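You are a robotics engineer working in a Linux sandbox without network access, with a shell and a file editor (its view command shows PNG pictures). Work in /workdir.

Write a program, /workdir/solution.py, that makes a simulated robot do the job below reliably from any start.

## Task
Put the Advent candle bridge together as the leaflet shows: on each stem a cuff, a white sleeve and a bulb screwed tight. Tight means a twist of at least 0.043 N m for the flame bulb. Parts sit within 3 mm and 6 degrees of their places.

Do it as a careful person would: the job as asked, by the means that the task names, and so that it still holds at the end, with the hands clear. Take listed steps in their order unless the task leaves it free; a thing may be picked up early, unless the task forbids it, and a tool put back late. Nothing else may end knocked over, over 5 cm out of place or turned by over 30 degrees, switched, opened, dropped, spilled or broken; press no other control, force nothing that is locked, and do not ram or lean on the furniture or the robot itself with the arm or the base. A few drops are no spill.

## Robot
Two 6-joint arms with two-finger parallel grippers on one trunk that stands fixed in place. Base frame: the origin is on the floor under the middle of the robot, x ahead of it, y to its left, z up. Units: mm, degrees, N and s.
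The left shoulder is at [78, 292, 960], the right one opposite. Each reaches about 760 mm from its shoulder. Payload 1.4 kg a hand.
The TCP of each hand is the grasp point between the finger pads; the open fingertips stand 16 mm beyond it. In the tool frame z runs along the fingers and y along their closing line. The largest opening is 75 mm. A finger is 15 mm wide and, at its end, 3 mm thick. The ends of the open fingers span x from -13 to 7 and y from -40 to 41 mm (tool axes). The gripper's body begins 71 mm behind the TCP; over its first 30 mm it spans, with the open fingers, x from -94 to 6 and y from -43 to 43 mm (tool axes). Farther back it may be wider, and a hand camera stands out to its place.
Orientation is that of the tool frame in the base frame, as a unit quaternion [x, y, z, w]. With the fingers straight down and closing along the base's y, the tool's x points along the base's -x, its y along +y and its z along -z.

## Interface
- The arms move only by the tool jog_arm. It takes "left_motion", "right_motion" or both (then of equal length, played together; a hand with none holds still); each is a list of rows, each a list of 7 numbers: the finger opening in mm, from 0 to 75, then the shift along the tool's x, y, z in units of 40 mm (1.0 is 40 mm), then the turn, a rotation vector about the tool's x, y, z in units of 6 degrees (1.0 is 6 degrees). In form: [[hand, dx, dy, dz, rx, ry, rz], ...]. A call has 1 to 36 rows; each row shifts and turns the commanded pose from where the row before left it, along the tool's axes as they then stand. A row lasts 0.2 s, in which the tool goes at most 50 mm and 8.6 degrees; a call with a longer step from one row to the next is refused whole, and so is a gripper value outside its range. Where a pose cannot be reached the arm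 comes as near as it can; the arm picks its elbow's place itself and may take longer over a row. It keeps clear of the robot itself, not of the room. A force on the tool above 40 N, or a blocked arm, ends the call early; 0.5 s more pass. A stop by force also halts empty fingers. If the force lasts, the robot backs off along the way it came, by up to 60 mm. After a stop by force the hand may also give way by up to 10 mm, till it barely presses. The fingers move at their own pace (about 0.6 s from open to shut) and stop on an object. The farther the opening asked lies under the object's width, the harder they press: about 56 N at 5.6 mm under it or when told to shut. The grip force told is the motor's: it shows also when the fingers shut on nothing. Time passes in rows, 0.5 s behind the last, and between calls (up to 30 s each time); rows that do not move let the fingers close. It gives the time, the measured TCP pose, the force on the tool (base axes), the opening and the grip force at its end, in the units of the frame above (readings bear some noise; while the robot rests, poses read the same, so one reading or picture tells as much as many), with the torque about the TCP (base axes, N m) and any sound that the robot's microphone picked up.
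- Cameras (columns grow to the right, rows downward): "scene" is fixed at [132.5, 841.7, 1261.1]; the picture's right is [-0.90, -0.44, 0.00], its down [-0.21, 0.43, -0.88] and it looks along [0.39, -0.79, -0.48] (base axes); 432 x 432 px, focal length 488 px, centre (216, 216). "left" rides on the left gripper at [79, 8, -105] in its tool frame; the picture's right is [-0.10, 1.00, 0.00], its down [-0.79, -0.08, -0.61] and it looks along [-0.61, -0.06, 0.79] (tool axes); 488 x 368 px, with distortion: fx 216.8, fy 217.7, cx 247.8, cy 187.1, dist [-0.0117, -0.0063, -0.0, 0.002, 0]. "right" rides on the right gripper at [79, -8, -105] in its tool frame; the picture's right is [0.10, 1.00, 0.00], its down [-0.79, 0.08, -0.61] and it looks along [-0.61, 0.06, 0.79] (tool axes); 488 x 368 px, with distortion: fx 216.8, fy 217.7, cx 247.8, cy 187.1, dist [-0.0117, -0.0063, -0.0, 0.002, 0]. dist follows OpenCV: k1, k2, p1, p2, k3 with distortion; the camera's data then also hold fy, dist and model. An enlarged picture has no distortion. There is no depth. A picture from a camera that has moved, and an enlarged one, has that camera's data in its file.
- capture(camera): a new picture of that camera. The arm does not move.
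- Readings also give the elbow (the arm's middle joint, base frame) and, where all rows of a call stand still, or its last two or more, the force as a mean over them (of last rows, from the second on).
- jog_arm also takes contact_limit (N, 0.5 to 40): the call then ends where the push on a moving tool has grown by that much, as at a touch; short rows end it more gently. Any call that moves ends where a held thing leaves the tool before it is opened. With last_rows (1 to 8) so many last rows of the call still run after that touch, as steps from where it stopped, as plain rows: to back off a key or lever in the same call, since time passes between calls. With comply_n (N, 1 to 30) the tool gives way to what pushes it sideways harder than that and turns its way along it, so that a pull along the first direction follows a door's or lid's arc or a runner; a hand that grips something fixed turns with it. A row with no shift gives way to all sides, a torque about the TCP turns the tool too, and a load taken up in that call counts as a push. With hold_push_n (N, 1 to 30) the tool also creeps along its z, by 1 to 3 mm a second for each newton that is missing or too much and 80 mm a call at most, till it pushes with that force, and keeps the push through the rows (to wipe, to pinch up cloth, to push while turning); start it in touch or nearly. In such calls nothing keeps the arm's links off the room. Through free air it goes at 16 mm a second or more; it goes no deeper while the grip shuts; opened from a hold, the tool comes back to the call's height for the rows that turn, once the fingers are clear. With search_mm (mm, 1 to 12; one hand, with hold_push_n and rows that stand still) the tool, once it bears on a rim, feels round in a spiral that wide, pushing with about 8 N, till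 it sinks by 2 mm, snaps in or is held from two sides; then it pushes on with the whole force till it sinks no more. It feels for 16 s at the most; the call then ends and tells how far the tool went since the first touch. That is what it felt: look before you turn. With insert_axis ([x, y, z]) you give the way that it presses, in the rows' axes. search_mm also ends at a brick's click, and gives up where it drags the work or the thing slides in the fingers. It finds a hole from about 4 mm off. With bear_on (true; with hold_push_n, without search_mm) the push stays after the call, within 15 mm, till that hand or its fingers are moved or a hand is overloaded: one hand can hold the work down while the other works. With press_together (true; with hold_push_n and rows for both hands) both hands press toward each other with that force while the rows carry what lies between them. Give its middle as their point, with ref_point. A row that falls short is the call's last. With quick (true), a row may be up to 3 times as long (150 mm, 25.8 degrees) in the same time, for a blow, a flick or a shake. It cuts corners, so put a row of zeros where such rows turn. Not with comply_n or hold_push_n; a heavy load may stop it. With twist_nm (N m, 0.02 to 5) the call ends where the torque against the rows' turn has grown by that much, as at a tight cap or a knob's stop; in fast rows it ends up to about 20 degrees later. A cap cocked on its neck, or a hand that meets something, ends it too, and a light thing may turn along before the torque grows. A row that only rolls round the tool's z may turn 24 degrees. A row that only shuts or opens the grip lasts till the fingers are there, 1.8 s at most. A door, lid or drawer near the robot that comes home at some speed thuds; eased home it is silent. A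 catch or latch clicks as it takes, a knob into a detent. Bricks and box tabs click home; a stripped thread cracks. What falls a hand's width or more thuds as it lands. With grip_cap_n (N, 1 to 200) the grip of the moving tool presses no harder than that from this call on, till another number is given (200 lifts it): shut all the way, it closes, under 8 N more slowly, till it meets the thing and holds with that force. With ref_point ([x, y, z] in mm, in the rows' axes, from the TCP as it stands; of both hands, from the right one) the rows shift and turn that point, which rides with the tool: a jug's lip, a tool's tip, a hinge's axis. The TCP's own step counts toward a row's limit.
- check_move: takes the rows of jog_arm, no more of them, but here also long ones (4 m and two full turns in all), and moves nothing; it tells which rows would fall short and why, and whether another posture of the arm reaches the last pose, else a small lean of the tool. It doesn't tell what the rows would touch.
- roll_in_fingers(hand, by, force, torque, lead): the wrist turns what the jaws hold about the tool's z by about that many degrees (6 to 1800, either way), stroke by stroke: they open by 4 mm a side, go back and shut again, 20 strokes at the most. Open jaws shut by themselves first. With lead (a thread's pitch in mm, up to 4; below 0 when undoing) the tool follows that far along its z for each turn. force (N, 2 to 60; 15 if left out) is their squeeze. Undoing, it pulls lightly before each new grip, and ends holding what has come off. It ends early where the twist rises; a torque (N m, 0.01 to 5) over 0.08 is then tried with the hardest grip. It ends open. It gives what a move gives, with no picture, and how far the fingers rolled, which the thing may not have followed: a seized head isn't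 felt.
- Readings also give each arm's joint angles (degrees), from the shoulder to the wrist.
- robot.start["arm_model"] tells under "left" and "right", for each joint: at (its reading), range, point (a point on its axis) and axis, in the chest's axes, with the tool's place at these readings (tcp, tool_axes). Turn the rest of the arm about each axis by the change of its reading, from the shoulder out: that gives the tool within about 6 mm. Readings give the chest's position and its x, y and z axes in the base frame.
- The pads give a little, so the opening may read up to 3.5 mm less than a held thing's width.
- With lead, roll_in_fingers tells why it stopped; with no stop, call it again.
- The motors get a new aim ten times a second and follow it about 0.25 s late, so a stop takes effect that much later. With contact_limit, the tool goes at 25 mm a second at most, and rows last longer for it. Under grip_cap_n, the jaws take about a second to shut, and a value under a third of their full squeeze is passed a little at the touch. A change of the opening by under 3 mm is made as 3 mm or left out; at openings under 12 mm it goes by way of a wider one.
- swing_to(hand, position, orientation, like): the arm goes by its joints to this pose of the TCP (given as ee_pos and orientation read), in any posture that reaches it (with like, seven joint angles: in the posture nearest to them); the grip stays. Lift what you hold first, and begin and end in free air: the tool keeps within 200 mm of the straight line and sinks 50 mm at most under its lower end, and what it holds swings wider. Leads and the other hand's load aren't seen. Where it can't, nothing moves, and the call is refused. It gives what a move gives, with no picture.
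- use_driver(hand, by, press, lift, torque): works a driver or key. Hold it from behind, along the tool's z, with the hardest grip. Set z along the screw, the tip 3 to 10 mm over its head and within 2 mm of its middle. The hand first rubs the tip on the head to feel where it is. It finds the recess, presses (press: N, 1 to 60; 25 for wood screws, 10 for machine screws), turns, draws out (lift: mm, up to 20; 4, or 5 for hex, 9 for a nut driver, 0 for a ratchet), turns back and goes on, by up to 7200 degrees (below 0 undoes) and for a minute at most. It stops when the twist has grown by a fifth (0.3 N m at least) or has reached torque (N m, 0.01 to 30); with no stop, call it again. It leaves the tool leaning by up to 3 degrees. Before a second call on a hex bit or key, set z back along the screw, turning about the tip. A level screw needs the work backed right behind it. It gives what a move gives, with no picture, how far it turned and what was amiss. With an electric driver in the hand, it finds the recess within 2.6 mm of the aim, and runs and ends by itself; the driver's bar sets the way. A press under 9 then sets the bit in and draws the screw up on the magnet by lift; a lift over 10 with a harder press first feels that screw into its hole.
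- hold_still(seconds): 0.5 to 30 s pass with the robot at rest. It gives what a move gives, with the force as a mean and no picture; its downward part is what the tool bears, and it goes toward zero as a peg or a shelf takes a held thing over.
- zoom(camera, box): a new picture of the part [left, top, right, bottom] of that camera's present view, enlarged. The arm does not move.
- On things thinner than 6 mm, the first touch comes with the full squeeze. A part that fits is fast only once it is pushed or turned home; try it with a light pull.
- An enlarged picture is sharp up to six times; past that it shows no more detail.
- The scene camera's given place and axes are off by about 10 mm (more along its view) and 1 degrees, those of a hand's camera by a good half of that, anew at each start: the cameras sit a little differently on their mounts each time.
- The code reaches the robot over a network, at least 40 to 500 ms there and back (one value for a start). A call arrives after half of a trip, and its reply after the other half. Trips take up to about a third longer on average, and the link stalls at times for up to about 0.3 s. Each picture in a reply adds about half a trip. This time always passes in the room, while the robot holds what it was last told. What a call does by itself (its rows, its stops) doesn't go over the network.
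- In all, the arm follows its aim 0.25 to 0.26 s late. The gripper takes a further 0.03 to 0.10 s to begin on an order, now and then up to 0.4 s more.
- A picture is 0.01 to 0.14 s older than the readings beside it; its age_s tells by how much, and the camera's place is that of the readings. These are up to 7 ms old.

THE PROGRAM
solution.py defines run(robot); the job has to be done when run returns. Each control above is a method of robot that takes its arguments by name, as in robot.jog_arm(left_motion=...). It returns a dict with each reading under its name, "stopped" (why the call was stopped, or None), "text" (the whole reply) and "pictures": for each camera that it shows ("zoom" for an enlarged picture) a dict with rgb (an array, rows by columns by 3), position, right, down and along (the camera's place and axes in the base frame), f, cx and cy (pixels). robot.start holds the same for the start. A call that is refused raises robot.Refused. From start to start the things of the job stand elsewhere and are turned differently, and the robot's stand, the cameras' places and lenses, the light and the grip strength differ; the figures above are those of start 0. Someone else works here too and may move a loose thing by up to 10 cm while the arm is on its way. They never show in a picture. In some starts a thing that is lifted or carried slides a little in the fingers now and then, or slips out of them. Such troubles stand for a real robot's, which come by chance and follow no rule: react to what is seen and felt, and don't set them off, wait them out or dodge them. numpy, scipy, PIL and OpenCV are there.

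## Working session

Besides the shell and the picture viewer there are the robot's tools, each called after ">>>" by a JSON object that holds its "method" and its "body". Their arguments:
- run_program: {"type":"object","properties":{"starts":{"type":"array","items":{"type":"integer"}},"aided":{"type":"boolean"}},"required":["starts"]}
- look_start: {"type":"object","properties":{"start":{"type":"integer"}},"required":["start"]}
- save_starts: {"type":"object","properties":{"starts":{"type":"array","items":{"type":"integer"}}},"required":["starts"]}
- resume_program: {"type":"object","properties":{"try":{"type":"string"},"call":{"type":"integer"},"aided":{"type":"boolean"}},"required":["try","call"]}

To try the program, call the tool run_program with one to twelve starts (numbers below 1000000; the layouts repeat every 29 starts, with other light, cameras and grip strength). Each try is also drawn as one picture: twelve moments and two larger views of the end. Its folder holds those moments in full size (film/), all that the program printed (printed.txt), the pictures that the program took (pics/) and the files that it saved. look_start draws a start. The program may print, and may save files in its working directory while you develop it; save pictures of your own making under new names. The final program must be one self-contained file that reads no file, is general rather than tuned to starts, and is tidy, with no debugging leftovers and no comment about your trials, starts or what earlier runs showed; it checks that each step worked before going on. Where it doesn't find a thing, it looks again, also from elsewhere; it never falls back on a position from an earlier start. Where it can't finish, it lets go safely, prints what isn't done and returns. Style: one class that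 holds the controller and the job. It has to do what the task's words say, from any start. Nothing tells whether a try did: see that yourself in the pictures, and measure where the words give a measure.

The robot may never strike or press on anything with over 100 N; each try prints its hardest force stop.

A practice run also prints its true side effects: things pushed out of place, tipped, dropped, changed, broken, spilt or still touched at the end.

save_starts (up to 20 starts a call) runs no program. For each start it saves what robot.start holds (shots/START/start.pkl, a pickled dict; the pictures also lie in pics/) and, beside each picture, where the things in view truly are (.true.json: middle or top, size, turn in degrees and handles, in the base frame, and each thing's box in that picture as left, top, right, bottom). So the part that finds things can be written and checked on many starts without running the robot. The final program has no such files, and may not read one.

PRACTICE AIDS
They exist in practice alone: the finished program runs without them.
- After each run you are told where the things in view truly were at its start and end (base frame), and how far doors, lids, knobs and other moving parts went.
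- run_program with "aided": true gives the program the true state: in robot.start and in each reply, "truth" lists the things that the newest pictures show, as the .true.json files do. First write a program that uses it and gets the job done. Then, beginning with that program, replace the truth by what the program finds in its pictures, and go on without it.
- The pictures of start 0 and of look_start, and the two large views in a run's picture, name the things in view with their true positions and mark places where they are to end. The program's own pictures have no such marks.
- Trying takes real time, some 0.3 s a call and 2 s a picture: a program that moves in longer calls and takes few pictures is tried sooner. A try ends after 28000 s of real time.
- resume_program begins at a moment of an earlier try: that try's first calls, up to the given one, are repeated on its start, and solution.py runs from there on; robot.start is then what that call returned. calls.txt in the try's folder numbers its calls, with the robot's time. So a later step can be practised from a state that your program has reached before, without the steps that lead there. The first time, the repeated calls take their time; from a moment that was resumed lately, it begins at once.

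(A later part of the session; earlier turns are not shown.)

```bash
cd /workdir && sed -n 1,600p solution.py
```

```text
"""Puts the Advent candle bridge together: a cuff, a sleeve and a tight bulb on each of its stems.

Units are mm, degrees, N and s. Poses are 4 x 4 matrices, and most helpers also take stacks of
them. The hand cameras find everything by fitting known shapes to the edges in their pictures;
the base and the boards double as targets from which the errors of the arms are learnt.
"""
from contextlib import suppress
from itertools import product
from operator import itemgetter
from types import SimpleNamespace as Record

import cv2
import numpy as np
from scipy.linalg import block_diag
from scipy.ndimage import gaussian_filter1d
from scipy.spatial import ConvexHull
from scipy.spatial.transform import Rotation

X, Y, Z = np.eye(3)
TABLE = 740.0
first = itemgetter(0)


# ------------------------------------------------------------------ poses

def norm(v):
    return np.linalg.norm(v, axis=-1)


def unit(v):
    return v / (norm(v)[..., None] + 1e-12)


def shift(v):
    v = np.asarray(v, float)
    pose = np.tile(np.eye(4), v.shape[:-1] + (1, 1))
    pose[..., :3, 3] = v
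    return pose


def turn(axis, angle=1.0):
    """The rotation by the vector axis * angle."""
    v = np.radians(np.asarray(angle, float)[..., None] * axis)
    pose = shift(0 * v)
    pose[..., :3, :3] = Rotation.from_rotvec(v.reshape(-1, 3)).as_matrix().reshape(v.shape + (3,))
    return pose


def nudge(v):
    """The pose given by a shift and a rotation vector."""
    return shift(v[..., :3]) @ turn(v[..., 3:])


def stirred(pose, x):
    """The pose, shifted by three numbers and tilted about its own x and y by two more."""
    return shift(x[..., :3]) @ pose @ turn(x[..., 3:] @ [X, Y])


def twist(pose):
    """The shift and the rotation vector of a pose."""
    v = Rotation.from_matrix(pose[..., :3, :3].reshape(-1, 3, 3)).as_rotvec()
    return np.concatenate([place(pose), np.degrees(v).reshape(place(pose).shape)], -1)


def lifted(pose, height):
    return shift(np.multiply.outer(height, Z)) @ pose


def inverse(pose):
    return np.linalg.inv(pose)


def place(pose):
    return pose[..., :3, 3]


def axis_of(pose):
    return pose[..., :3, 2]


def carry(pose, points):
    return points @ np.swapaxes(pose[..., :3, :3], -1, -2) + place(pose)[..., None, :]


def heading(v):
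    return np.degrees(np.arctan2(v[..., 1], v[..., 0]))


def slope(v):
    """The angle of a direction from straight up."""
    return np.degrees(np.arctan2(norm(v[..., :2]), v[..., 2]))


def wrap(angle, period=360):
    return (angle + period / 2) % period - period / 2


def along(point, direction):
    """A pose at the point with its z in that direction and its y level."""
    return shift(point) @ turn(Z, heading(direction)) @ turn(Y, slope(direction))


def on_table(spot):
    """The pose of a thing that stands on the table at (x, y, turn)."""
    spot = np.asarray(spot, float)
    return shift(spot * [1, 1, 0] + TABLE * Z) @ turn(Z, spot[..., 2])


def tool_at(point, azimuth, lean):
    """A tool that points down and leans towards the azimuth, its camera on the underside."""
    return shift(point) @ turn(Z, azimuth) @ turn(Y, 180 - np.asarray(lean))


def combos(*ranges):
    return [a.ravel().astype(float) for a in np.meshgrid(*ranges, indexing='ij')]


def besides(things, *unwanted):
    return [thing for thing in things if all(thing is not other for other in unwanted)]


# ------------------------------------------------------------------ arms

LOW = np.array([-148, -88, 24, -88, -88, -118.0])
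HIGH = np.array([148, 118, 175, 88, 88, 118.0])
JOINT_AXES = (Z, Y, Y, Y, X, Z)
JOINT_ZEROS = (0, 0, -90, -90, 0, 0)
LINKS = shift([(0, 0, 0), (20, 0, 0), (0, 0, 264), (245, 0, 60), (0, 0, -74), (0, 0, 0)])
FLANGE = turn(Y, 180) @ shift([44, 0, 166.3])
MASSES = ((1, 1.47, (0, 0, 132)), (2, 1.0, (122, 0, 30)), (3, 0.47, (0, 0, -74)),
          (4, 0.4, (0, 0, -31)), (5, 0.6, (-9, 0, -81)))
# What may be wrong with an arm: joint offsets, sag per N m, play, its mount, the camera's mount.
ARM_DOUBT = np.array([1.5, 1.5, 1.5, 3, 3, 3, 0.01, 0.1, 0.1, 0.3, 0.8, 0.8] + [0.15] * 6
                     + [10, 6, 6, 0.4, 0.8, 0.1] + [6, 6, 6, 0.5, 0.5, 0.5])
POSE_DOUBT = np.array([1, 1, 1, 0.15, 0.15, 0.15])
# How each joint trails its aim: by friction and by sag, both of which grow with its torque.
FRICTION = np.array([[0.27, 0.2, 0.15, 0.34, 0.42, 0.37], [0, 0.075, 0.055, 0.1, 0.36, 0]])
SAG = np.array([[0, 0.06, 0.05, 0, 0, 0], [0, 0.01, 0, 0.06, 0.22, 0]])
PLAY = np.array([0.14, 0.05, 0, 0.02, 0.05, 0.04])      # by which a joint trails its own reading
STIFFNESS = np.radians([80, 80, 80, 10, 10, 10])


def links(q):
    """The poses of the six links and of the tool, from the arm's mount."""
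    poses = [np.eye(4)]
    for j in range(6):
        poses.append(poses[-1] @ LINKS[j] @ turn(JOINT_AXES[j], q[..., j] + JOINT_ZEROS[j]))
    return poses[1:] + [poses[-1] @ FLANGE]


def joints_for(pose):
    """The joint angles for a tool pose from the arm's mount; the arm stretches towards one out of reach."""
    wrist = pose @ inverse(FLANGE)
    centre = place(wrist)
    yaw = heading(centre)
    m = turn(Z, -yaw) @ wrist
    pitch = np.arctan2(m[..., 0, 2], m[..., 2, 2])
    r, z = norm(centre[..., :2]) + 74 * np.sin(pitch) - 20, centre[..., 2] + 74 * np.cos(pitch)
    upper, fore = 264, np.hypot(245, 60)
    cosine = (r * r + z * z - upper ** 2 - fore ** 2) / (2 * upper * fore)
    bend = np.arccos(np.clip(cosine, -1, 0.995))
    shoulder = np.arctan2(r, z) - np.arctan2(fore * np.sin(bend), upper + fore * np.cos(bend))
    elbow = bend + np.arctan2(60, 245)
    return wrap(np.degrees(np.stack([
        np.radians(yaw), shoulder, elbow, pitch - shoulder - elbow + np.pi,
        -np.arcsin(np.clip(m[..., 1, 2], -1, 1)), np.arctan2(m[..., 1, 0], m[..., 1, 1])], -1)))


def leeway(q):
    """How far the joints are from their nearest limit."""
    return np.minimum(q - LOW, HIGH - q).min(-1)


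def torques(q, masses=MASSES):
    """The torque that the weight of the masses (link, kg, centre) puts on each joint."""
    poses = links(q)
    torque = np.zeros(q.shape)
    for link, mass, centre in masses:
        point = place(poses[link] @ shift(centre))
        for j in range(min(link, 5) + 1):
            lever = np.cross(poses[j][..., :3, :3] @ JOINT_AXES[j], point - place(poses[j]))
            torque[..., j] -= mass * 9.81e-3 * lever[..., 2]
    return torque


def joint_errors(torque, errors):
    return errors[..., :6] + errors[..., 6:12] * torque + errors[..., 12:18] * np.tanh(torque / 0.05)


def jacobian(q):
    """The tool's shift and turn per degree of each joint."""
    poses = links(q)
    axes = np.array([pose[:3, :3] @ axis for pose, axis in zip(poses, JOINT_AXES)])
    levers = place(poses[6]) - place(np.array(poses[:6]))
    return np.hstack([np.radians(np.cross(axes, levers)), axes]).T


# ------------------------------------------------------------------ shapes

def box(length, width, bottom, top, x=0.0, y=0.0):
    return np.array(list(product((x - length / 2, x + length / 2),
                                 (y - width / 2, y + width / 2), (bottom, top))))


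def lathe(profile, x=0.0, y=0.0):
    angles = np.arange(28) * np.pi / 14
    return np.array([(x + 1.004 * r * np.cos(a), y + 1.004 * r * np.sin(a), z)
                     for r, z in profile for a in angles])


def post(radius, bottom, top, x=0.0, y=0.0):
    return lathe([(radius, bottom), (radius, top)], x, y)


def mouth(radius, z, x=0.0, y=0.0):
    """The rim of a hole, as a very flat disc."""
    return 'hole', post(radius, z - 0.03, z + 0.03, x, y)


def shape(pieces, spacing):
    """A body of convex pieces (colour, corners), with samples along all their edges."""
    solids, rows = [], []
    for index, (colour, corners) in enumerate(pieces):
        hull = ConvexHull(corners)
        centre = (corners.min(0) + corners.max(0)) / 2
        solids.append(Record(colour=colour, corners=corners[hull.vertices], centre=centre,
                             radius=norm(corners - centre).max(),
                             planes=np.unique(hull.equations.round(5), axis=0)))
        for face, corner in product(range(len(hull.simplices)), range(3)):
            other = hull.neighbors[face, corner]
            one, two = hull.equations[[face, other]]
            if other > face and one[:3] @ two[:3] < 0.99999:
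                a, b = corners[np.delete(hull.simplices[face], corner)]
                count = max(1, round(norm(b - a) / spacing))
                rows += [np.r_[a + (b - a) * (k + 0.5) / count, unit(b - a), one, two, index,
                               min(spacing, norm(b - a))] for k in range(count)]
    rows = np.array(rows)
    colours = np.array([solid.colour for solid in solids])[rows[:, 14].astype(int)]
    keep = np.ones(len(rows), bool)
    for index, solid in enumerate(solids):
        inside = (rows[:, :3] @ solid.planes[:, :3].T + solid.planes[:, 3]).max(1) < 0.05
        keep &= ~(inside & (rows[:, 14] != index) & (colours == solid.colour))
    rows = rows[keep]
    return Record(solids=solids, points=rows[:, :3], tangents=rows[:, 3:6], one=rows[:, 6:10],
                  two=rows[:, 10:14], owner=rows[:, 14], lengths=rows[:, 15], colours=colours[keep])


def board(rows=(), way=1):
    return shape([('wood', box(279.4, 209.4, 0, 8))] + [piece for y in rows for piece in (
        ('peg', post(14, 8, 22, -5 * way, y)), mouth(5.7, 22, -5 * way, y),
        ('peg', post(7.5, 8, 24, 90 * way, y)))], 4)


def cuff(colour):
    return shape([(colour, lathe([(17, -7), (20, -4), (20, 4), (17, 7)])),
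                  mouth(9.3, 7), mouth(9.3, -7)], 2)


def finger(side, sections):
    """The corners of a finger between sections (z, back, front, thickness), from its pad."""
    return np.array([(x, side * y, z) for z, back, front, thick in sections
                     for x in (back, front) for y in (0, thick)])


STEM_TOPS = np.array([(62.0 * k, 0, 155.0 - 20 * abs(k)) for k in range(-2, 3)])
STEM_LENGTH = 85
STEM_RADIUS = 7.8
BASE_MASS = 0.87
BASE = shape([('red', box(323, 79, 0, 12.3))]
             + [('red', box(309.3 - 124 * k, 59.2, (12.3, 30, 50)[k], 30 + 20 * k)) for k in range(3)]
             + [piece for x, _, z in STEM_TOPS for piece in (
                 ('steel', post(STEM_RADIUS, z - STEM_LENGTH, z - 11.4, x)),
                 ('black', post(7.75, z - 11.4, z, x)), mouth(5.3, z, x))], 4)
STEMS = Record(solids=BASE.solids[4:])
SLAB = board()
BOARDS = [board(rows, way) for rows in ((-62, 0, 62), (-37, 37)) for way in (1, -1)]
FINGER = ((14.2, 6.7, -4.8, 2.8), (-13.2, 7, -26.4, 7.55), (-30, 7.2, -46, 14.4), (-58, 7, -94, 28))
FINGERS = [shape([('finger', finger(side, FINGER[k:k + 2])) for k in range(3)], 2) for side in (-1, 1)]
GRIPPER = shape([('gripper', box(104, 96, -101, -66, -43))], 50)
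SLEEVE = shape([('white', post(11, -35, 35)), mouth(8.9, 35), mouth(8.9, -35)], 2)
BULB = shape([('bulb', lathe([(8.22, -16.5), (8.5, -1.3), (4.95, 16.8), (1.14, 26.5)])),
              ('steel', lathe([(2.5, -25.3), (4.6, -23.2), (4.6, -16.5)]))], 2)
# The kinds of part in the leaflet's order, each about its middle, z along its axis (to a bulb's tip).
# From the top of a stem, seat is where its middle belongs, depth how far the hand leads its lower end.
# It rests on the table with its axis at these slopes.
KINDS = {
    'green': Record(name='green cuff', shape=cuff('green'), half=7, radius=20, stems=(0, 4, 2),
                    seat=-78, depth=40, squeeze=45, rests=(0, 180)),
    'gold': Record(name='gold cuff', shape=cuff('gold'), half=7, radius=20, stems=(1, 3),
                   seat=-78, depth=40, squeeze=45, rests=(0, 180)),
    'white': Record(name='sleeve', shape=SLEEVE, half=35, radius=11, stems=(0, 4, 1, 3, 2),
                    seat=-36, depth=40, squeeze=22, rests=(0, 180, 90, -90)),
    'bulb': Record(name='bulb', shape=BULB, half=26.5, radius=8.5, stems=(0, 4, 1, 3, 2),
                   seat=17, depth=4, squeeze=22, rests=(95, -95)),
}
CUFFS = ('green', 'gold')
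THREAD = 6      # how far a bulb sinks as it is screwed in
PITCH = 2

# ------------------------------------------------------------------ pictures

def project(view, points):
    """The pixels of points that are given in the camera's frame."""
    return view.f * points[..., :2] / np.maximum(points[..., 2:], 1) + view.centre


def sample(image, pixels, border=cv2.BORDER_REPLICATE):
    pixels = np.clip(pixels, -999, 9999).astype(np.float32)
    return cv2.remap(image, pixels[..., 0], pixels[..., 1], cv2.INTER_LINEAR, borderMode=border)


def ramp(value, zero, one):
    return np.clip((value - zero) / (one - zero), 0, 1)


def cover(view, bodies, grow=0):
    """The mask of the pixels that the bodies (shape, pose in the camera's frame) take up."""
    mask = np.zeros(view.rgb.shape[:2], np.uint8)
    for body, pose in bodies:
        for solid in body.solids:
            corners = carry(pose, solid.corners)
            if corners[:, 2].max() > 10:
                pixels = np.clip(project(view, corners), -4000, 4000).round().astype(np.int32)
                cv2.fillConvexPoly(mask, cv2.convexHull(pixels), 1)
    return cv2.dilate(mask, np.ones((2 * grow + 1,) * 2, np.uint8)) > 0


def crosses(solid, eye, points, beyond=1.0):
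    """Which of the sight lines from the eye to the points pass through the solid."""
    rays = points - eye
    hit = norm(np.cross(unit(rays), solid.centre - eye)) < solid.radius
    height = solid.planes[:, :3] @ eye + solid.planes[:, 3] + 0.05
    rate = rays[hit] @ solid.planes[:, :3].T
    reached = -height / np.where(rate == 0, 1e-12, rate)
    hit[hit] = np.where(rate < 0, reached, 0).max(1) < np.where(rate < 0, beyond, reached).min(1)
    return hit


def visible_edges(view, bodies, index, outer=False):
    """The edge samples of one of the bodies that show in the view; outer: its main colour's outline."""
    body, pose = bodies[index]
    eye = inverse(pose)[:, 3]
    one, two = body.one @ eye > 0, body.two @ eye > 0
    crease = one & two & ((body.one * body.two)[:, :3].sum(1) < 0.8)
    colour = body.solids[0].colour
    seen = np.flatnonzero((one != two) & (body.colours == colour) if outer else (one != two) | crease)
    pixels = project(view, carry(pose, body.points[seen]))
    seen = seen[((pixels > 3) & (pixels < np.array(view.rgb.shape[1::-1]) - 4)).all(1)]
    outward = unit((body.one + body.two)[seen, :3])
    clear = np.ones(len(seen), bool)
    for k, (other, other_pose) in enumerate(bodies):
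        into = inverse(other_pose)
        points = carry(into @ pose, body.points[seen] + 0.15 * outward)
        for n, solid in enumerate(other.solids):
            if solid.colour != 'hole':
                hit = crosses(solid, place(into), points, 9.0 if outer and k == index else 1.0)
                clear &= ~hit | ((k == index) & (body.owner[seen] == n))
    seen, outward = seen[clear], outward[clear]
    points = body.points[seen]
    pixels = project(view, carry(pose, points))
    tangent = project(view, carry(pose, points + 0.1 * body.tangents[seen])) - pixels
    normals = unit(tangent) @ [[0, 1], [-1, 0]]
    normals *= np.sign(((project(view, carry(pose, points + 0.1 * outward)) - pixels) * normals).sum(1))[:, None]
    weights = np.minimum(norm(tangent) * 10 * body.lengths[seen] / 4, 1) * np.where(crease[seen], 0.4, 1)
    return Record(points=points, pixels=pixels, normals=normals, weights=weights, rim=~crease[seen],
                  amount=weights @ ~crease[seen], found=0.0, swell=0.0, colour=colour)


def find_edges(image, pixels, normals, reach):
    """Offsets and strengths of the three clearest edges along each normal.

    In a colour picture any edge counts, in a map of one colour only that colour's end."""
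    steps = np.arange(-reach - 2, reach + 2.01, 0.5)
    line = pixels[:, None] + steps[:, None] * normals[:, None]
    aside = (normals @ [[0, 1], [-1, 0]])[:, None]
    profile = sum(sample(image, line + k * aside) for k in (-1, 0, 1)) / 3
    blur = 1.6 if image.ndim == 3 else 2 + reach / 5
    change = gaussian_filter1d(profile, blur, axis=1, order=1, mode='nearest') * blur
    change = norm(change) if image.ndim == 3 else -100 * change
    before, at, after = change[:, 3:-5], change[:, 4:-4], change[:, 5:-3]
    peaks = np.where((at > before) & (at >= after), np.maximum(at, 0), 0)
    best = np.arange(len(pixels))[:, None], np.argsort(-peaks, axis=1)[:, :3]
    bend = np.minimum(before[best] - 2 * at[best] + after[best], -1e-6)
    offsets = steps[4:-4][best[1]] + np.clip((before[best] - after[best]) / bend / 4, -0.5, 0.5)
    return offsets, peaks[best] / (peaks[best] + 10)


def fit(scenes, x, mean, information, use_colour=True):
    """Adjusts the numbers x, within their prior, till the bodies match their pictures.

    scenes(stack of x) lists (view, [(shape, stack of poses in the camera's frame)], wanted),
    where wanted tells which bodies to match; the others only hide things. The search begins
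    as wide as the prior asks for, by colour, and narrows to the sharp edges. Gives x, what
    the pictures add to its information, and the edges of each wanted body."""
    reach, doubt = np.inf, np.linalg.inv(information)
    while True:
        by_colour = use_colour and 6 < reach < np.inf
        edges = []
        for view, stacks, wanted in scenes(x + 0.01 * np.eye(len(x) + 1, len(x), -1)):
            bodies = [(body, np.reshape(stack, (-1, 4, 4))[0]) for body, stack in stacks]
            for index in wanted:
                edge = visible_edges(view, bodies, index, by_colour)
                moved = project(view, carry(stacks[index][1][1:], edge.points)) - edge.pixels
                edge.slopes = (moved * edge.normals).sum(2).T / 0.01
                edge.image = view.colours[edge.colour] if by_colour else view.rgb
                edges.append(edge)
        seen = [edge for edge in edges if len(edge.points)]
        if not seen:
            return x, 0 * information, edges
        if reach == np.inf:
            slopes = np.vstack([edge.slopes for edge in seen])
            reach = np.clip(2.5 * np.sqrt(np.percentile((slopes @ doubt * slopes).sum(1), 80)), 3.5, 36)
            continue
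        for edge in seen:
            edge.offsets, edge.strengths = find_edges(edge.image, edge.pixels, edge.normals, round(reach))
        step = 0 * x
        for spread in np.array([0.6, 0.45, 0.3, 0.25]) * reach:
            terms = [weigh(edge, step, spread, reach) for edge in seen]
            gained = sum(square for square, _ in terms)
            step = np.linalg.solve(information + gained, information @ (mean - x) + sum(pull for _, pull in terms))
        x = x + step
        if reach == 2:
            return x, gained, edges
        reach = max(2, 0.65 * reach)


def weigh(edge, step, spread, reach):
    """One body's terms of the normal equations. Edges count the more, the nearer they lie to
    where the step puts them; blur may have swollen or shrunk the whole outline a little."""
    miss = edge.offsets - (edge.slopes @ step + edge.swell * edge.rim)[:, None]
    votes = edge.strengths * np.exp(-0.5 * (miss / spread) ** 2)
    votes *= (edge.weights * 0.3 / spread ** 2 / (votes.sum(1) + 0.15))[:, None]
    slopes = np.column_stack([edge.slopes, edge.rim])
    square, pull = slopes.T * votes.sum(1) @ slopes, slopes.T @ (votes * edge.offsets).sum(1)
    stiffness = square[-1, -1] + 1 / 0.4 ** 2
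    give = square[-1, :-1] / stiffness
    edge.swell = pull[-1] / stiffness - give @ step
    edge.found = edge.weights @ (edge.rim & ((abs(miss) < 0.5 * reach) & (edge.strengths > 0.2)).any(1))
    return square[:-1, :-1] - np.outer(square[-1, :-1], give), pull[:-1] - give * pull[-1]


def share_found(edges):
    """The part of the bodies' outlines that the pictures bear out."""
    return sum(edge.found for edge in edges) / (sum(edge.amount for edge in edges) + 1)


def sharpness(view, edge):
    """How strong the picture's edges are right on a body's outline: over 0.5 where it fits."""
    if not len(edge.points):
        return 0
    offsets, strengths = find_edges(view.rgb, edge.pixels, edge.normals, 2)
    return edge.weights * edge.rim @ (strengths * (abs(offsets - edge.swell) < 1.2)).max(1) / (edge.amount + 1)


def merit(scenes, edges):
    """How well the pictures bear out the first body of each scene, by its edges and by its colour
    just inside and outside its outline: about 2 if it is there, under 1 if not."""
    contrast, amount = 0, 3
    for view, stacks, _ in scenes:
        bodies = [(body, np.reshape(stack, (-1, 4, 4))[0]) for body, stack in stacks]
        edge = visible_edges(view, bodies, 0, outer=True)
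        if len(edge.points):
            step = max(2 * view.f / bodies[0][1][2, 3], 2) * edge.normals[:, None]
            tints = sample(view.colours[edge.colour], edge.pixels[:, None] + step * [[-1], [-2], [1.2]])
            contrast, amount = contrast + edge.weights @ tints @ [0.5, 0.5, -1], amount + edge.weights.sum()
    return 1.5 * share_found(edges) + contrast / amount


def colour_maps(rgb):
    """How much each pixel looks like each of the materials, from 0 to 1."""
    r, g, b = np.moveaxis(np.log(cv2.GaussianBlur(rgb, (0, 0), 0.8) + 8), -1, 0)
    finger = ramp(np.maximum(r, g), 4.7, 4.2)
    reddish, bluish, light = r - g + 0.05, b - g + 0.27, g - 5.0
    # The table, or else the wood, shows the cast and the exposure of this picture.
    table = (abs(reddish) < 0.11) & (abs(bluish) < 0.2) & (light > -0.6)
    wood = (abs(reddish - 0.32) < 0.12) & (abs(bluish + 0.2) < 0.3) & (light > -0.6)
    for sure, usual in ((table, (0, 0, 0)), (wood, (0.32, -0.2, -0.06))):
        if sure.mean() > 0.04:
            reddish, bluish, light = (tint - np.median(tint[sure]) + value
                                      for tint, value in zip((reddish, bluish, light), usual))
            break
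    warm = reddish + 0.25 * bluish
    if wood.mean() > 0.02:
        warm = warm * 0.26 / np.clip(np.median(warm[wood]), 0.2, 0.32)
    red = ramp(reddish + 0.55 * bluish, 0.35, 0.5) * ramp(r, 3.4, 3.8)
    tinted = np.maximum(ramp(warm, 0.04, 0.08), ramp(r, 5.46, 5.52))    # glare cuts the red off first
    pale = tinted * ramp(warm, 0.25, 0.2) * ramp(bluish, -0.02, -0.14) * ramp(light, -0.6, -0.3)
    return {'finger': finger, 'red': red,
            'table': ramp(reddish + 0.1 * bluish, 0.1, 0.06) * ramp(reddish, -0.2, -0.12) * ramp(light, -1.4, -1),
            'wood': ramp(reddish, 0.15, 0.23) * (1 - red) * ramp(light, -1, -0.6),
            'green': ramp(reddish + 0.1 * bluish, -0.09, -0.2) * ramp(light, -1.8, -1.4),
            'gold': ramp(bluish - 0.9 * np.minimum(light, 0), -0.35, -0.6) * ramp(reddish, 0.1, 0.2) * (1 - red),
            'white': tinted * ramp(warm, 0.29, 0.24) * ramp(bluish - 0.5 * np.minimum(light, 0), -0.1, 0.02),
            'bulb': cv2.morphologyEx(pale, cv2.MORPH_OPEN, cv2.getStructuringElement(cv2.MORPH_ELLIPSE, (5, 5))),
            'hole': ramp(light, -0.5, -1.0)}


# ------------------------------------------------------------------ top views

CELL = 2.0
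WORKTOP = (200, 800, -740, 740)


def ground(area, height=TABLE):
    """The points of a level grid over the area (x from, x to, y from, y to)."""
    xs, ys = np.meshgrid(np.arange(area[0], area[1], CELL), np.arange(area[2], area[3], CELL), indexing='ij')
    return np.stack([xs, ys, 0 * xs + height], -1)


def from_above(views, colour, points):
    """The evidence (-1 to 1) for a colour at a grid of points; 0 where no view shows them."""
    total, weight = 0, 0
    for view in views:
        seen = carry(inverse(view.camera), points).astype(np.float32)
        pixels = project(view, seen)
        trust = sample(view.free, pixels, cv2.BORDER_CONSTANT) * np.minimum(300 / norm(seen), 1.5) ** 3
        total, weight = total + trust * (2 * sample(view.colours[colour], pixels) - 1), weight + trust
    return (total / (weight + 0.02)).astype(np.float32)


def match(views, points, template, count):
    """The spots of a grid that suit a template best, as (score, point, turn).

    A layer of the template is (colour, height, weight, inside), inside(x, y) being its form."""
    tops = {layer[:2]: None for layer in template.layers}
    tops = {(colour, height): from_above(views, colour, points + height * Z) for colour, height in tops}
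    offsets = ground((-template.size, template.size + 1) * 2)
    scores, turns = np.full(points.shape[:2], -9.0), np.zeros(points.shape[:2])
    for angle in template.turns:
        x, y, _ = np.moveaxis(carry(turn(Z, -angle), offsets), -1, 0)
        score = sum(cv2.filter2D(tops[colour, height], -1, weight * inside(x, y) / inside(x, y).sum(),
                                 borderType=cv2.BORDER_CONSTANT)
                    for colour, height, weight, inside in template.layers)
        turns[score > scores] = angle
        scores = np.maximum(scores, score)
    found = []
    for _ in range(count):
        best = np.unravel_index(scores.argmax(), scores.shape)
        found.append((scores[best], points[best], turns[best]))
        scores[norm(points - points[best]) < template.apart] = -9
    return found


def opened(mask, size):
    """The mask without what is narrower than that many cells."""
    return cv2.morphologyEx(mask.astype(np.uint8), cv2.MORPH_OPEN, np.ones((size, size))) > 0


def patches(mask, share):
    """The patches of a mask that have at least that share of the largest one's area."""
    _, labels, stats, _ = cv2.connectedComponentsWithStats(mask.astype(np.uint8))
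    areas = np.r_[0, stats[1:, cv2.CC_STAT_AREA]]
    return mask & (areas >= share * areas.max())[labels]


def oblong(length, width):
    return lambda x, y: (abs(x) <= length / 2) & (abs(y) <= width / 2)


def ring(inner, outer):
    return lambda x, y: (np.hypot(x, y) >= inner) & (np.hypot(x, y) <= outer)


def flame(more):
    return lambda x, y: (x > -16 - more) & (abs(y) <= np.minimum(8, (30 - x) / 3.4) + more) & (x < 26 + more)


def without(whole, hole):
    return lambda x, y: whole(x, y) & ~hole(x, y)


BASE_TEMPLATE = Record(size=170, apart=100, turns=range(0, 180, 6), layers=[
    ('red', 8, 0.4, oblong(320, 76)), ('red', 28, 0.3, oblong(310, 58)),
    ('red', 48, 0.2, oblong(186, 58)), ('red', 68, 0.1, oblong(62, 58))])
BOARD_TEMPLATE = Record(size=200, apart=220, turns=range(-90, 90, 4), layers=[
    ('wood', 8, 0.5, without(oblong(280, 210), oblong(240, 170))),
    ('table', 4, 0.5, without(oblong(312, 242), oblong(280, 210)))])
# The ways in which parts rest: the slope of their axis, and how far that may be off.
PART_TEMPLATES = [
    Record(kind=colour, slope=0, sway=14, size=30, apart=30, turns=[0], layers=[
        (colour, 11, 0.65, ring(10, 19)), (colour, 11, -0.35, ring(24, 30))]) for colour in ('green', 'gold')
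] + [
    Record(kind='white', slope=0, sway=1, size=22, apart=18, turns=[0], layers=[
        ('hole', 70, 0.35, ring(0, 6)), ('white', 70, 0.25, ring(0, 10)), ('white', 55, 0.1, ring(0, 8)),
        ('hole', 70, -0.15, ring(10, 16)), ('white', 70, -0.15, ring(15, 22))]),
    Record(kind='white', slope=90, sway=10, size=46, apart=20, turns=range(0, 180, 10), layers=[
        ('white', 13, 0.55, oblong(64, 16)), ('white', 13, -0.45, without(oblong(86, 38), oblong(74, 26)))]),
    Record(kind='bulb', slope=94, sway=7, size=36, apart=16, turns=range(0, 360, 12), layers=[
        ('bulb', 8, 0.6, flame(-1)), ('bulb', 8, -0.4, without(flame(7), flame(2)))]),
]


# ------------------------------------------------------------------ keeping clear

def block(pose, half):
    """An obstacle: a box with these half sizes, or a cylinder (radius, half length)."""
    return Record(into=inverse(pose), half=np.array(half, float), centre=place(pose), radius=norm(np.array(half)))


def blocks_of(body, pose):
```

```bash
cd /workdir && sed -n 601,1060p solution.py
```

```text
    """The pieces of a body as obstacles."""
    return [block(pose @ shift(solid.centre), np.ptp(solid.corners, axis=0)[(len(solid.corners) > 8):] / 2)
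            for solid in body.solids if solid.colour != 'hole']


def stand(front, width):
    """The leaflet, which leans back from its lower edge."""
    return block(front @ turn(Y, 22) @ shift([100, 0, 160]), (100, width / 2, 160))


ROBOT_BEAM = block(shift([40, 0, 838]), (135, 430, 62))


def distance(obstacles, points):
    """How far the points are from the nearest obstacle; below 0 inside one."""
    flat = np.reshape(points, (-1, 3))
    least = np.full(len(flat), 99.0)
    for obstacle in obstacles:
        near = np.flatnonzero((abs(flat - obstacle.centre) < obstacle.radius + 99).all(1))
        local = abs(carry(obstacle.into, flat[near]))
        if len(obstacle.half) == 2:
            local = np.column_stack([norm(local[:, :2]), local[:, 2]])
        beyond = local - obstacle.half
        least[near] = np.minimum(least[near], norm(np.maximum(beyond, 0)) + np.minimum(beyond.max(1), 0))
    return least.reshape(np.shape(points)[:-1])


def finger_balls():
    """Balls (x, y, z, radius) that fill a finger, y counting outward from its pad."""
    heights, *measures = np.array(FINGER)[::-1].T
    balls = []
    for z in (12.8, 8, 2, -5, -13, -22, -33, -46):
        back, front, thick = (np.interp(z, heights, values) for values in measures)
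        count = int((back - front - thick) / max(thick, 5)) + 2
        balls += [(x, thick / 2, z, thick / 2 + (12.8 - z) / 20)
                  for x in np.linspace(front + thick / 2, back - thick / 2, count)]
    return np.array(balls)


FINGER_BALLS = finger_balls()
FINGERTIP = np.array([1, 0, 14.2])
# With some room to spare: the gripper's body, its motor, the camera and its bracket ...
HAND_BALLS = np.array([(x, y, -78, 26) for x in (-77, -44, -11) for y in (-42, -14, 14, 42)]
                      + [(-44, 0, z, 38) for z in (-115, -150, -185)]
                      + [(88, y, -118, 23) for y in (-9, 9)] + [(x, 0, -125, 18) for x in (5, 30, 55)], float)
# ... and, by link, the forearm and the wrist.
ARM_BALLS = ((2, np.array([(x, 0, 60, 50) for x in (90, 145, 195, 245)], float)),
             (3, np.array([(x, 0, -74, 42) for x in (-50, 50)], float)))


def part_balls(kind):
    """Balls that fill a part."""
    if kind in CUFFS:
        return np.c_[post(13, 0, 0)[:28:3], np.full(10, 8)]
    size = KINDS[kind]
    return np.array([(0, 0, z, size.radius) for z in np.linspace(5 - size.half, size.half - 5, 6)])


def grasps(kind, pose):
    """The ways to take a part: tool poses, the part's pose in each, openings and costs."""
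    size, axis = KINDS[kind], axis_of(pose)
    if kind in CUFFS or abs(axis[2]) > 0.7:
        azimuth, lean, depth, more = combos(range(-180, 180, 10), range(-20, 51, 10),
                                            (7, 5.5, 4) if kind in CUFFS else (12,), (13, 8))
        tool = tool_at(np.zeros(3), azimuth, lean)
        across = tool[:, :3, 1]
        tool = turn(unit(np.cross(axis, across)), np.degrees(np.arcsin(across @ axis))) @ tool
        offset, skew = np.full(len(lean), 0.0 if kind in CUFFS else 20.0 * np.sign(axis[2])), 0 * lean
        cost = abs(lean - 15) / 60 + abs(across @ axis) * 3
    else:
        way, skew, lean, depth, offset, more = combos(
            (0, 180), (0, -20, 20, -40, 40, -55, 55), range(-40, 51, 5), (7, 5.5, 4),
            (-5, -10) if kind == 'bulb' else (-18, 0, 18), (11, 7))
        tool = tool_at(np.zeros(3), heading(axis) + way + skew, lean)
        cost = abs(skew) / 10 + (offset == -10) * 0.5
    across = np.radians(abs(skew))
    opening = np.minimum(2 * size.radius / np.cos(across) + 14 * np.tan(across) + more, 75)
    spot = FINGERTIP + np.column_stack([np.clip(lean / 12, -2, 3) - 0.39 * depth, 0 * depth, -depth])
    held_at = place(pose) + offset[:, None] * axis
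    # A part that lies askew turns into line as the fingers shut.
    grips = shift(spot) @ inverse(turn(Z, -skew) @ tool) @ shift(-held_at) @ pose
    cost += np.maximum(7 - depth, 0) ** 2 / 4 + (more < 10) * 1.2
    return Record(poses=shift(held_at) @ tool @ shift(-spot), grips=grips, openings=opening, costs=cost,
                  askew=abs(skew) > 30)


def from_top(grip):
    """Whether the camera looks at the upper end of a part that is held in this way."""
    return axis_of(grip)[0] > 0


def posted(arm, station):
    x, y, z, azimuth, lean = station
    return tool_at([x, y * arm.side, z], azimuth * arm.side, lean)


def detour(now, poses):
    """What it costs to get from the tool's pose now, if given, to above each of the poses."""
    if now is None:
        return 0
    way = twist(inverse(now) @ lifted(poses, LIFT))
    return norm(way[:, 3:]) / 20 + norm(way[:, :3]) / 30


def fingertips(azimuth, lean, roll):
    """Tool poses in which the lowest point of the shut fingers is at the origin."""
    tools = tool_at(np.zeros(3), azimuth, lean) @ turn(Z, roll) @ shift(-FINGERTIP)
    balls = np.vstack([FINGER_BALLS, FINGER_BALLS * [1, -1, 1, 1]])
    return lifted(tools, (balls[:, 3] - carry(tools, balls[:, :3])[..., 2]).max(-1))


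# ------------------------------------------------------------------ the job

LIFT = 65       # above a loose part, to look at it and to leave with it
HOVER = 10      # between a held part and its stem while the camera compares them
RETREAT = 50    # above a stem, to come to it and to leave it
STAGING = 9     # what a plan is charged for setting a part down to take it anew
SHOVE = 24      # how far a part is pushed when the fingers can't get round it
# The camera is least sure of distance, so further tries at a stem aim farther and nearer.
PROBES = (-0.7, -3, 1.8, -0.7, -5.5, 4, -8)
# How a part may have moved in the fingers: along its axis, tilted between the pads, tilted sideways.
SLIPS = [*product((0, -6, 6), (0, -12, 12, -30, 30), (0,)), *product((0, 8), (0,), (-12, 12)),
         (-12, 0, 0), (12, 0, 0)]
PAD = np.array([-1.5, 0, 6])    # the spot of the pads that holds a part
SCREW_SQUEEZE = 24              # the pads then slip on a bulb at about three times TIGHT
TIGHT = 0.043
# Stations of the left tool (x, y, z, azimuth, lean), which the right one mirrors.
PARKING = (230, 520, 1000, 50, 10)
PASSING = (330, 260, 1030, 0, 20)
FAREWELL = (290, 215, 1030, -45, 18)
SURVEY = ((330, 130, 960, -15, 8), (400, 240, 960, -80, -15), (380, 40, 955, -105, 5), (370, 130, 960, 50, 10),
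          (500, 290, 950, -10, 22), (430, 350, 955, 95, -10), (430, 480, 955, -85, -20), (330, 450, 960, 15, 0))


class CandleBridge:
    """Controls both arms and does the job. A step that goes wrong raises RuntimeError."""

    def __init__(self, robot):
        self.robot = robot
        self.reply = robot.start
        self.arms = [Record(name=name, side=side, slots=slice(30 * k, 30 * k + 30),
                            mount=shift([60, 300 * side, 960]), stray=np.eye(4), parked=False,
                            held=None, load=0.0, opening=75)
                     for k, (name, side) in enumerate((('left', 1), ('right', -1)))]
        self.marks = [Record(shape=None, slots=slice(60 + 3 * k, 63 + 3 * k)) for k in range(3)]
        self.base, *self.boards = self.marks
        self.mean = np.zeros(69)
        self.information = np.diag(np.r_[ARM_DOUBT, ARM_DOUBT, np.ones(9)] ** -2.0)
        self.base_lost = True
        self.amiss = False
        self.task = None
        self.misses = 0
        self.searches = 0
        self.parts = []
        self.mounted = []
        self.rim = np.array([[-1.0, 0, 200]])
        self.leaflet = stand(on_table([600, 0, 0]), 1400)
    # -------------------------------------------------------------- where things are

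    def readings(self, arm):
        """The arm's joint angles, made finer with the reading of the tool's pose."""
        a = self.reply[arm.name + '_joint angles']
        q = np.array([-arm.side * a[0], a[1], a[3], a[4], arm.side * (a[5] - 90), arm.side * a[6]])
        read = shift(self.reply[arm.name + '_ee_pos'])
        read[:3, :3] = Rotation.from_quat(self.reply[arm.name + '_orientation']).as_matrix()
        own = arm.mount @ links(q)[6]
        miss = np.r_[place(read) - place(own), twist(read @ inverse(own))[3:], np.zeros(6)]
        noise = np.repeat([0.05, 0.035, 0.03], [3, 3, 6])
        slopes = np.vstack([jacobian(q), np.eye(6)])
        return q + np.linalg.lstsq(slopes / noise[:, None], miss / noise, rcond=None)[0]

    def joints(self, arm):
        """The readings, less the play that the last move has left."""
        q = self.readings(arm)
        return q - PLAY * np.tanh((arm.aim - q + SAG[0] + SAG[1] * torques(q)) / 0.1)

    def arm_poses(self, arm, q, state=None):
        """Where the links and the tool truly are at these joint readings."""
        errors = (self.mean if state is None else state)[..., arm.slots]
        mount = arm.mount @ nudge(errors[..., 18:24])
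        return [mount @ pose for pose in links(q + joint_errors(torques(q), errors))]

    def tool(self, arm):
        return self.arm_poses(arm, self.joints(arm))[6] @ arm.stray

    def sunk(self, arm, pose):
        """How far the tool is below a pose."""
        return place(pose)[2] - place(self.tool(arm))[2]

    def solve(self, arm, pose):
        """The joint readings at which the tool truly has this pose."""
        errors = self.mean[arm.slots]
        q = joints_for(inverse(arm.mount @ nudge(errors[18:24])) @ pose @ inverse(arm.stray))
        return q - joint_errors(torques(q), errors)

    def lens(self, view, state):
        """The camera's true pose on the tool."""
        at = place(view.lens)
        return shift(at) @ nudge(state[..., view.arm.slots][..., 24:]) @ shift(-at) @ view.lens

    def at_work(self):
        """The arm that is not parked."""
        return min(self.arms, key=lambda arm: arm.parked)

    def holding(self):
        return next((arm for arm in self.arms if arm.held), None)

    def pose_of(self, mark):
        return on_table(self.mean[mark.slots])

    def on_stem(self, stem, height):
        return self.pose_of(self.base) @ lifted(shift(STEM_TOPS[stem]), height)

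    def seated(self, kind, stem):
        return next((part for part in self.mounted if (part.kind, part.stem) == (kind, stem)), None)

    def loosen(self, mark, doubt, spot=None):
        """Admits that the base or a board may have moved that far, or to about that spot."""
        covariance = np.linalg.inv(self.information)
        covariance[mark.slots, mark.slots] += np.diag([doubt, doubt, doubt / 2.5]) ** 2
        self.information = np.linalg.inv(covariance)
        if spot is not None:
            self.mean[mark.slots] = spot

    # -------------------------------------------------------------- seeing

    def view_from(self, arm, picture):
        """A picture without distortion, with its colours and the pose it was taken from."""
        rgb = picture['rgb'].astype(np.float32)
        centre = np.array([picture['cx'], picture['cy']]) - 0.5
        if 'dist' in picture:
            true, ideal = (np.array([[picture['f'], 0, centre[0]], [0, fy, centre[1]], [0, 0, 1]])
                           for fy in (picture['fy'], picture['f']))
            maps = cv2.initUndistortRectifyMap(true, np.array(picture['dist']), None, ideal,
                                               rgb.shape[1::-1], cv2.CV_32F)
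            rgb = cv2.remap(rgb, *maps, cv2.INTER_CUBIC, borderMode=cv2.BORDER_REPLICATE).clip(0, 255)
        read = shift(picture['position'])
        read[:3, :3] = Rotation.from_matrix(np.array([picture[k] for k in ('right', 'down', 'along')]).T).as_matrix()
        view = Record(arm=arm, q=self.joints(arm), rgb=rgb, f=picture['f'], centre=centre, colours=colour_maps(rgb),
                      lens=inverse(arm.mount @ links(self.readings(arm))[6]) @ read,
                      told=(0, 0), located=False, misfits=[],
                      hand=[(body, shift(side * self.reply[arm.name + '_opening'] / 2 * Y))
                            for body, side in zip(FINGERS, (-1, 1))] + [(GRIPPER, np.eye(4))])
        if arm.held:
            view.hand.append((KINDS[arm.held.kind].shape, arm.held.grip))
        self.settle_view(view, twist(arm.stray))
        return view

    def settle_view(self, view, stray):
        """Notes the poses of the tool and the camera, and which pixels the hand leaves free."""
        lens = self.lens(view, self.mean)
        view.tool = self.arm_poses(view.arm, view.q)[6] @ nudge(stray)
        view.camera = view.tool @ lens
        hand = [(body, inverse(lens) @ pose) for body, pose in view.hand]
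        view.free = (~cover(view, hand, round(view.f / 70))).astype(np.float32)

    def locate(self, view, marks=None, fingers=False):
        """Matches the base and the boards in a view, and learns from it if they fit.

        Tells whether they do, and notes those that don't. What the view told before is taken back."""
        marks = [mark for mark in self.marks if mark.shape] if marks is None else marks
        bodies = [(mark, mark.shape, np.eye(4)) for mark in marks] + [
            (self.base, KINDS[part.kind].shape, lifted(shift(STEM_TOPS[part.stem]), part.height))
            for part in self.mounted if marks]
        wanted = range(2) if fingers else range(len(bodies))

        def scenes(x):
            from_tool = inverse(self.lens(view, x))
            from_world = from_tool @ inverse(self.arm_poses(view.arm, view.q, x)[6] @ nudge(x[:, -6:]))
            return [(view, [(body, from_world @ on_table(x[:, mark.slots]) @ pose) for mark, body, pose in bodies]
                     + [(body, from_tool @ pose) for body, pose in view.hand], wanted)]

        rest = self.information - view.told[0]
        mean = np.linalg.solve(rest, self.information @ self.mean - view.told[1])
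        fits = []
        for scale in (1, 5):    # in a posture that is new, the hand may be far off
            prior = block_diag(rest, np.diag((scale * POSE_DOUBT) ** -2.0))
            x, gained, edges = fit(scenes, np.r_[self.mean, np.zeros(6)], np.r_[mean, np.zeros(6)], prior)
            fits.append((share_found(edges) - scale / 70, x, prior, gained, edges))
            if share_found(edges) > 0.78:
                break
        _, x, prior, gained, view.edges = max(fits, key=first)
        groups = [(mark, [edge for edge, body in zip(view.edges, bodies) if body[0] is mark]) for mark in marks]
        view.misfits = [mark for mark, edges in groups
                        if sum(edge.amount for edge in edges) > 60 and share_found(edges) < 0.45]
        view.located = share_found(view.edges) > 0.55 and not view.misfits
        if view.located:
            self.mean, self.information = x[:-6], np.linalg.inv(np.linalg.inv(prior + gained)[:-6, :-6])
            view.told = (self.information - rest, self.information @ self.mean - rest @ mean)
        for part in self.mounted:
            part.pose = self.on_stem(part.stem, part.height)
        self.settle_view(view, x[-6:] * view.located)
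        return view.located

    def find_base(self, view):
        """Looks for the base in one view, however wrong the camera's pose may still be."""
        score, point, angle = match([view], ground((200, 700, -560, 560)), BASE_TEMPLATE, 1)[0]
        if score < 0.5:
            return False
        saved, before = (self.mean.copy(), self.information, self.base.shape), self.mean[self.base.slots][2]
        self.base.shape = BASE
        self.loosen(self.base, 40, [*point[:2], before + wrap(angle - before, 180)])
        if self.locate(view, [self.base]):
            self.base_lost = False
        else:
            self.mean, self.information, self.base.shape = saved
        return view.located

    def find_boards(self, views):
        """Looks for the boards that are not known yet, at first as bare slabs."""
        for score, point, angle in match(views, ground(WORKTOP), BOARD_TEMPLATE, 2):
            unknown = [mark for mark in self.boards if not mark.shape]
            if score > 0.35 and unknown and all(norm(place(self.pose_of(mark)) - point) > 200
                                                for mark in besides(self.boards, *unknown)):
                edges, spot = self.fit_spot(views, SLAB, np.r_[point[:2], angle], 6)
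                if share_found(edges) > 0.45:
                    unknown[0].shape = SLAB
                    self.loosen(unknown[0], 5, spot)

    def tell_boards(self, views):
        """Decides which holders and pegs each bare slab has."""
        for mark in self.boards:
            if mark.shape is SLAB:
                mark.shape = max(BOARDS, key=lambda body: share_found(
                    self.fit_spot(views, body, self.mean[mark.slots], 0.3)[0]))

    def fit_spot(self, views, body, spot, doubt):
        """Fits a thing that stands on the table to located views: its edges and its spot."""
        def scenes(x):
            return [(view, [(body, inverse(view.camera) @ on_table(x))] + self.in_the_way(view), [0]) for view in views]

        spot, _, edges = fit(scenes, spot, spot, np.diag([1, 1, 6.0]) / doubt ** 2)
        return edges, spot

    def in_the_way(self, view, base=BASE, but=None):
        """The hand, the base and the parts on it, in the camera's frame."""
        bodies = [(body, view.tool @ pose) for body, pose in view.hand if body is not but]
        bodies += [(base, self.pose_of(self.base))]
        bodies += [(KINDS[part.kind].shape, part.pose) for part in besides(self.mounted, but)]
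        return [(body, inverse(view.camera) @ pose) for body, pose in bodies]

    def floor(self, points):
        """The height of the table, the board or the base's step under the points."""
        height = np.full(points.shape[:-1], TABLE)
        for mark in [mark for mark in self.marks if mark.shape]:
            local = abs(carry(inverse(self.pose_of(mark)), points)[..., :2])
            for corner in [solid.corners.max(0) for solid in mark.shape.solids if len(solid.corners) == 8]:
                height[(local < corner[:2] - 0.7).all(-1)] = TABLE + corner[2]
        return height

    def rested(self, kind, pose):
        """The pose, lifted or lowered till the part rests on what is under it."""
        points = carry(pose, KINDS[kind].shape.points)
        return shift((self.floor(points) - points[:, 2]).max() * Z) @ pose

    def fit_part(self, views, kind, pose, sway):
        """Fits a loose part that rests near the pose, its axis within about sway degrees."""
        body = KINDS[kind].shape
        near = [(KINDS[part.kind].shape, part.pose) for part in self.parts
                if 15 < norm(place(part.pose) - place(pose)) < 120]
        hiding = [self.in_the_way(view) + [(other, inverse(view.camera) @ at) for other, at in near] for view in views]

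        def scenes(x):
            return [(view, [(body, inverse(view.camera) @ stirred(pose, x))] + others, [0])
                    for view, others in zip(views, hiding)]

        for spread in ([3, 3, 2, sway, sway], [2, 2, 0.6, sway / 2, sway / 2]):
            pose = self.rested(kind, pose)
            x, _, edges = fit(scenes, np.zeros(5), np.zeros(5), np.diag(np.array(spread) ** -2.0), False)
            pose = stirred(pose, x)
        return Record(kind=kind, pose=along(place(pose), axis_of(pose)), edges=edges,
                      merit=merit(scenes(np.zeros((1, 5))), edges))

    def best_fit(self, views, kind, pose, sway):
        """Like fit_part, but a lying part that fits poorly is also tried slid, swung and reversed."""
        best = self.fit_part(views, kind, pose, sway)
        if slope(axis_of(pose)) > 45:
            reverse = turn(Z, 180) @ turn(Y, 2 * slope(axis_of(pose)))
            starts = [pose @ reverse @ shift(slide * Z) for slide in (0, 8)] if kind == 'bulb' else []
            starts += [pose @ shift(slide * Z) @ turn(X, swing) for slide, swing in product((-8, 8), (0, -14, 14))]
            for start in starts:
                if 0.7 < best.merit < 1.9:
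                    best = max(best, self.fit_part(views, kind, start, sway), key=lambda part: part.merit)
        return best

    def facing(self, views, point, count=4):
        """The views that show a point best."""
        def distance(view):
            seen = place(inverse(view.camera) @ shift(point))
            shown = sample(view.free, project(view, seen)[None, None], cv2.BORDER_CONSTANT)[0, 0] > 0.5
            return norm(seen) if shown else np.inf

        return [view for view in sorted(views, key=distance)[:count] if distance(view) < 600]

    def missing(self, kind):
        held = [arm.held for arm in self.arms if arm.held]
        return len(KINDS[kind].stems) - sum(part.kind == kind for part in self.parts + self.mounted + held)

    def find_parts(self, views, area=WORKTOP):
        """Looks for the loose parts that are still missing."""
        points = ground(area)
        points[..., 2] = self.floor(points)
        for kind in [kind for kind in KINDS if self.missing(kind)]:
            for view in views:
                known = [(KINDS[part.kind].shape, inverse(view.camera) @ part.pose) for part in self.parts]
                view.free = (~cover(view, self.in_the_way(view, STEMS) + known, 1)).astype(np.float32)
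            guesses = [(score, self.rested(kind, shift(point) @ turn(Z, angle) @ turn(Y, template.slope)),
                        template.sway) for template in PART_TEMPLATES if template.kind == kind
                       for score, point, angle in match(views, points, template, len(KINDS[kind].stems) + 3)]
            found = [(score, self.best_fit(near, kind, pose, sway)) for score, pose, sway in guesses
                     if score > 0.1 and self.vacant(kind, pose) and (near := self.facing(views, place(pose), 3))]
            needed = 1.6 - 0.1 * min(self.searches, 3)
            for score, part in sorted(found, key=lambda pair: -pair[1].merit):
                if part.merit + score / 2 > needed and self.missing(kind) and self.vacant(kind, part.pose):
                    self.parts.append(part)

    def vacant(self, kind, pose):
        """Whether a part in this pose would be on the table, apart from the leaflet and the known parts."""
        if self.inland(place(pose)) < -5 or distance([self.leaflet], place(pose)) < (20 if kind == 'white' else 8):
            return False

        def core(kind, pose):
            steps = np.linspace(-1, 1, 15)[:, None] * max(KINDS[kind].half - KINDS[kind].radius, 0)
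            return place(pose) + steps * axis_of(pose)

        return all(norm(core(kind, pose)[:, None] - core(part.kind, part.pose)).min()
                   > 0.65 * (KINDS[kind].radius + KINDS[part.kind].radius) for part in self.parts + self.mounted)

    def map_table(self, views):
        """Finds the table's rim and the leaflet's stand."""
        points = ground((160, 900, -800, 800))
        top = patches(opened(from_above(views, 'table', points) > 0.3, 5), 0.1)
        if top.any():
            self.rim = ConvexHull(points[top][:, :2]).equations
        paper = opened((from_above(views, 'white', points) > 0) & (points[..., 0] > 560), 3)
        paper = patches(opened(~opened(~paper, 9), 17), 1)
        if paper.any():
            columns = np.flatnonzero(paper.any(0))
            front = points[paper.argmax(0)[columns], columns]
            frames = turn(Z, np.arange(-40, 41))
            depth = carry(inverse(frames), front)[..., 0]
            depth -= np.percentile(depth, 15, axis=1)[:, None]
            best = (abs(depth) < 6).sum(1).argmax()
            ends = front[abs(depth[best]) < 6][[0, -1]]
            self.leaflet = stand(shift(ends.mean(0)) @ frames[best], max(norm(ends[1] - ends[0]) + 30, 380))

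    def inland(self, points):
        """How far the points are inside the table's rim."""
        return -(points[..., :2] @ self.rim[:, :2].T + self.rim[:, 2]).max(-1)


    # -------------------------------------------------------------- planning

    def obstacles(self, but=None):
        """All that an arm must not touch; while the base is lost, all that is lower than it."""
        if self.base_lost:
            return [ROBOT_BEAM, block(shift([550, 0, TABLE]), (320, 800, 200 if self.mounted else 170))]
        found = [ROBOT_BEAM, self.leaflet]
        for mark in besides(self.marks, but):
            found += blocks_of(mark.shape, self.pose_of(mark)) if mark.shape else []
```

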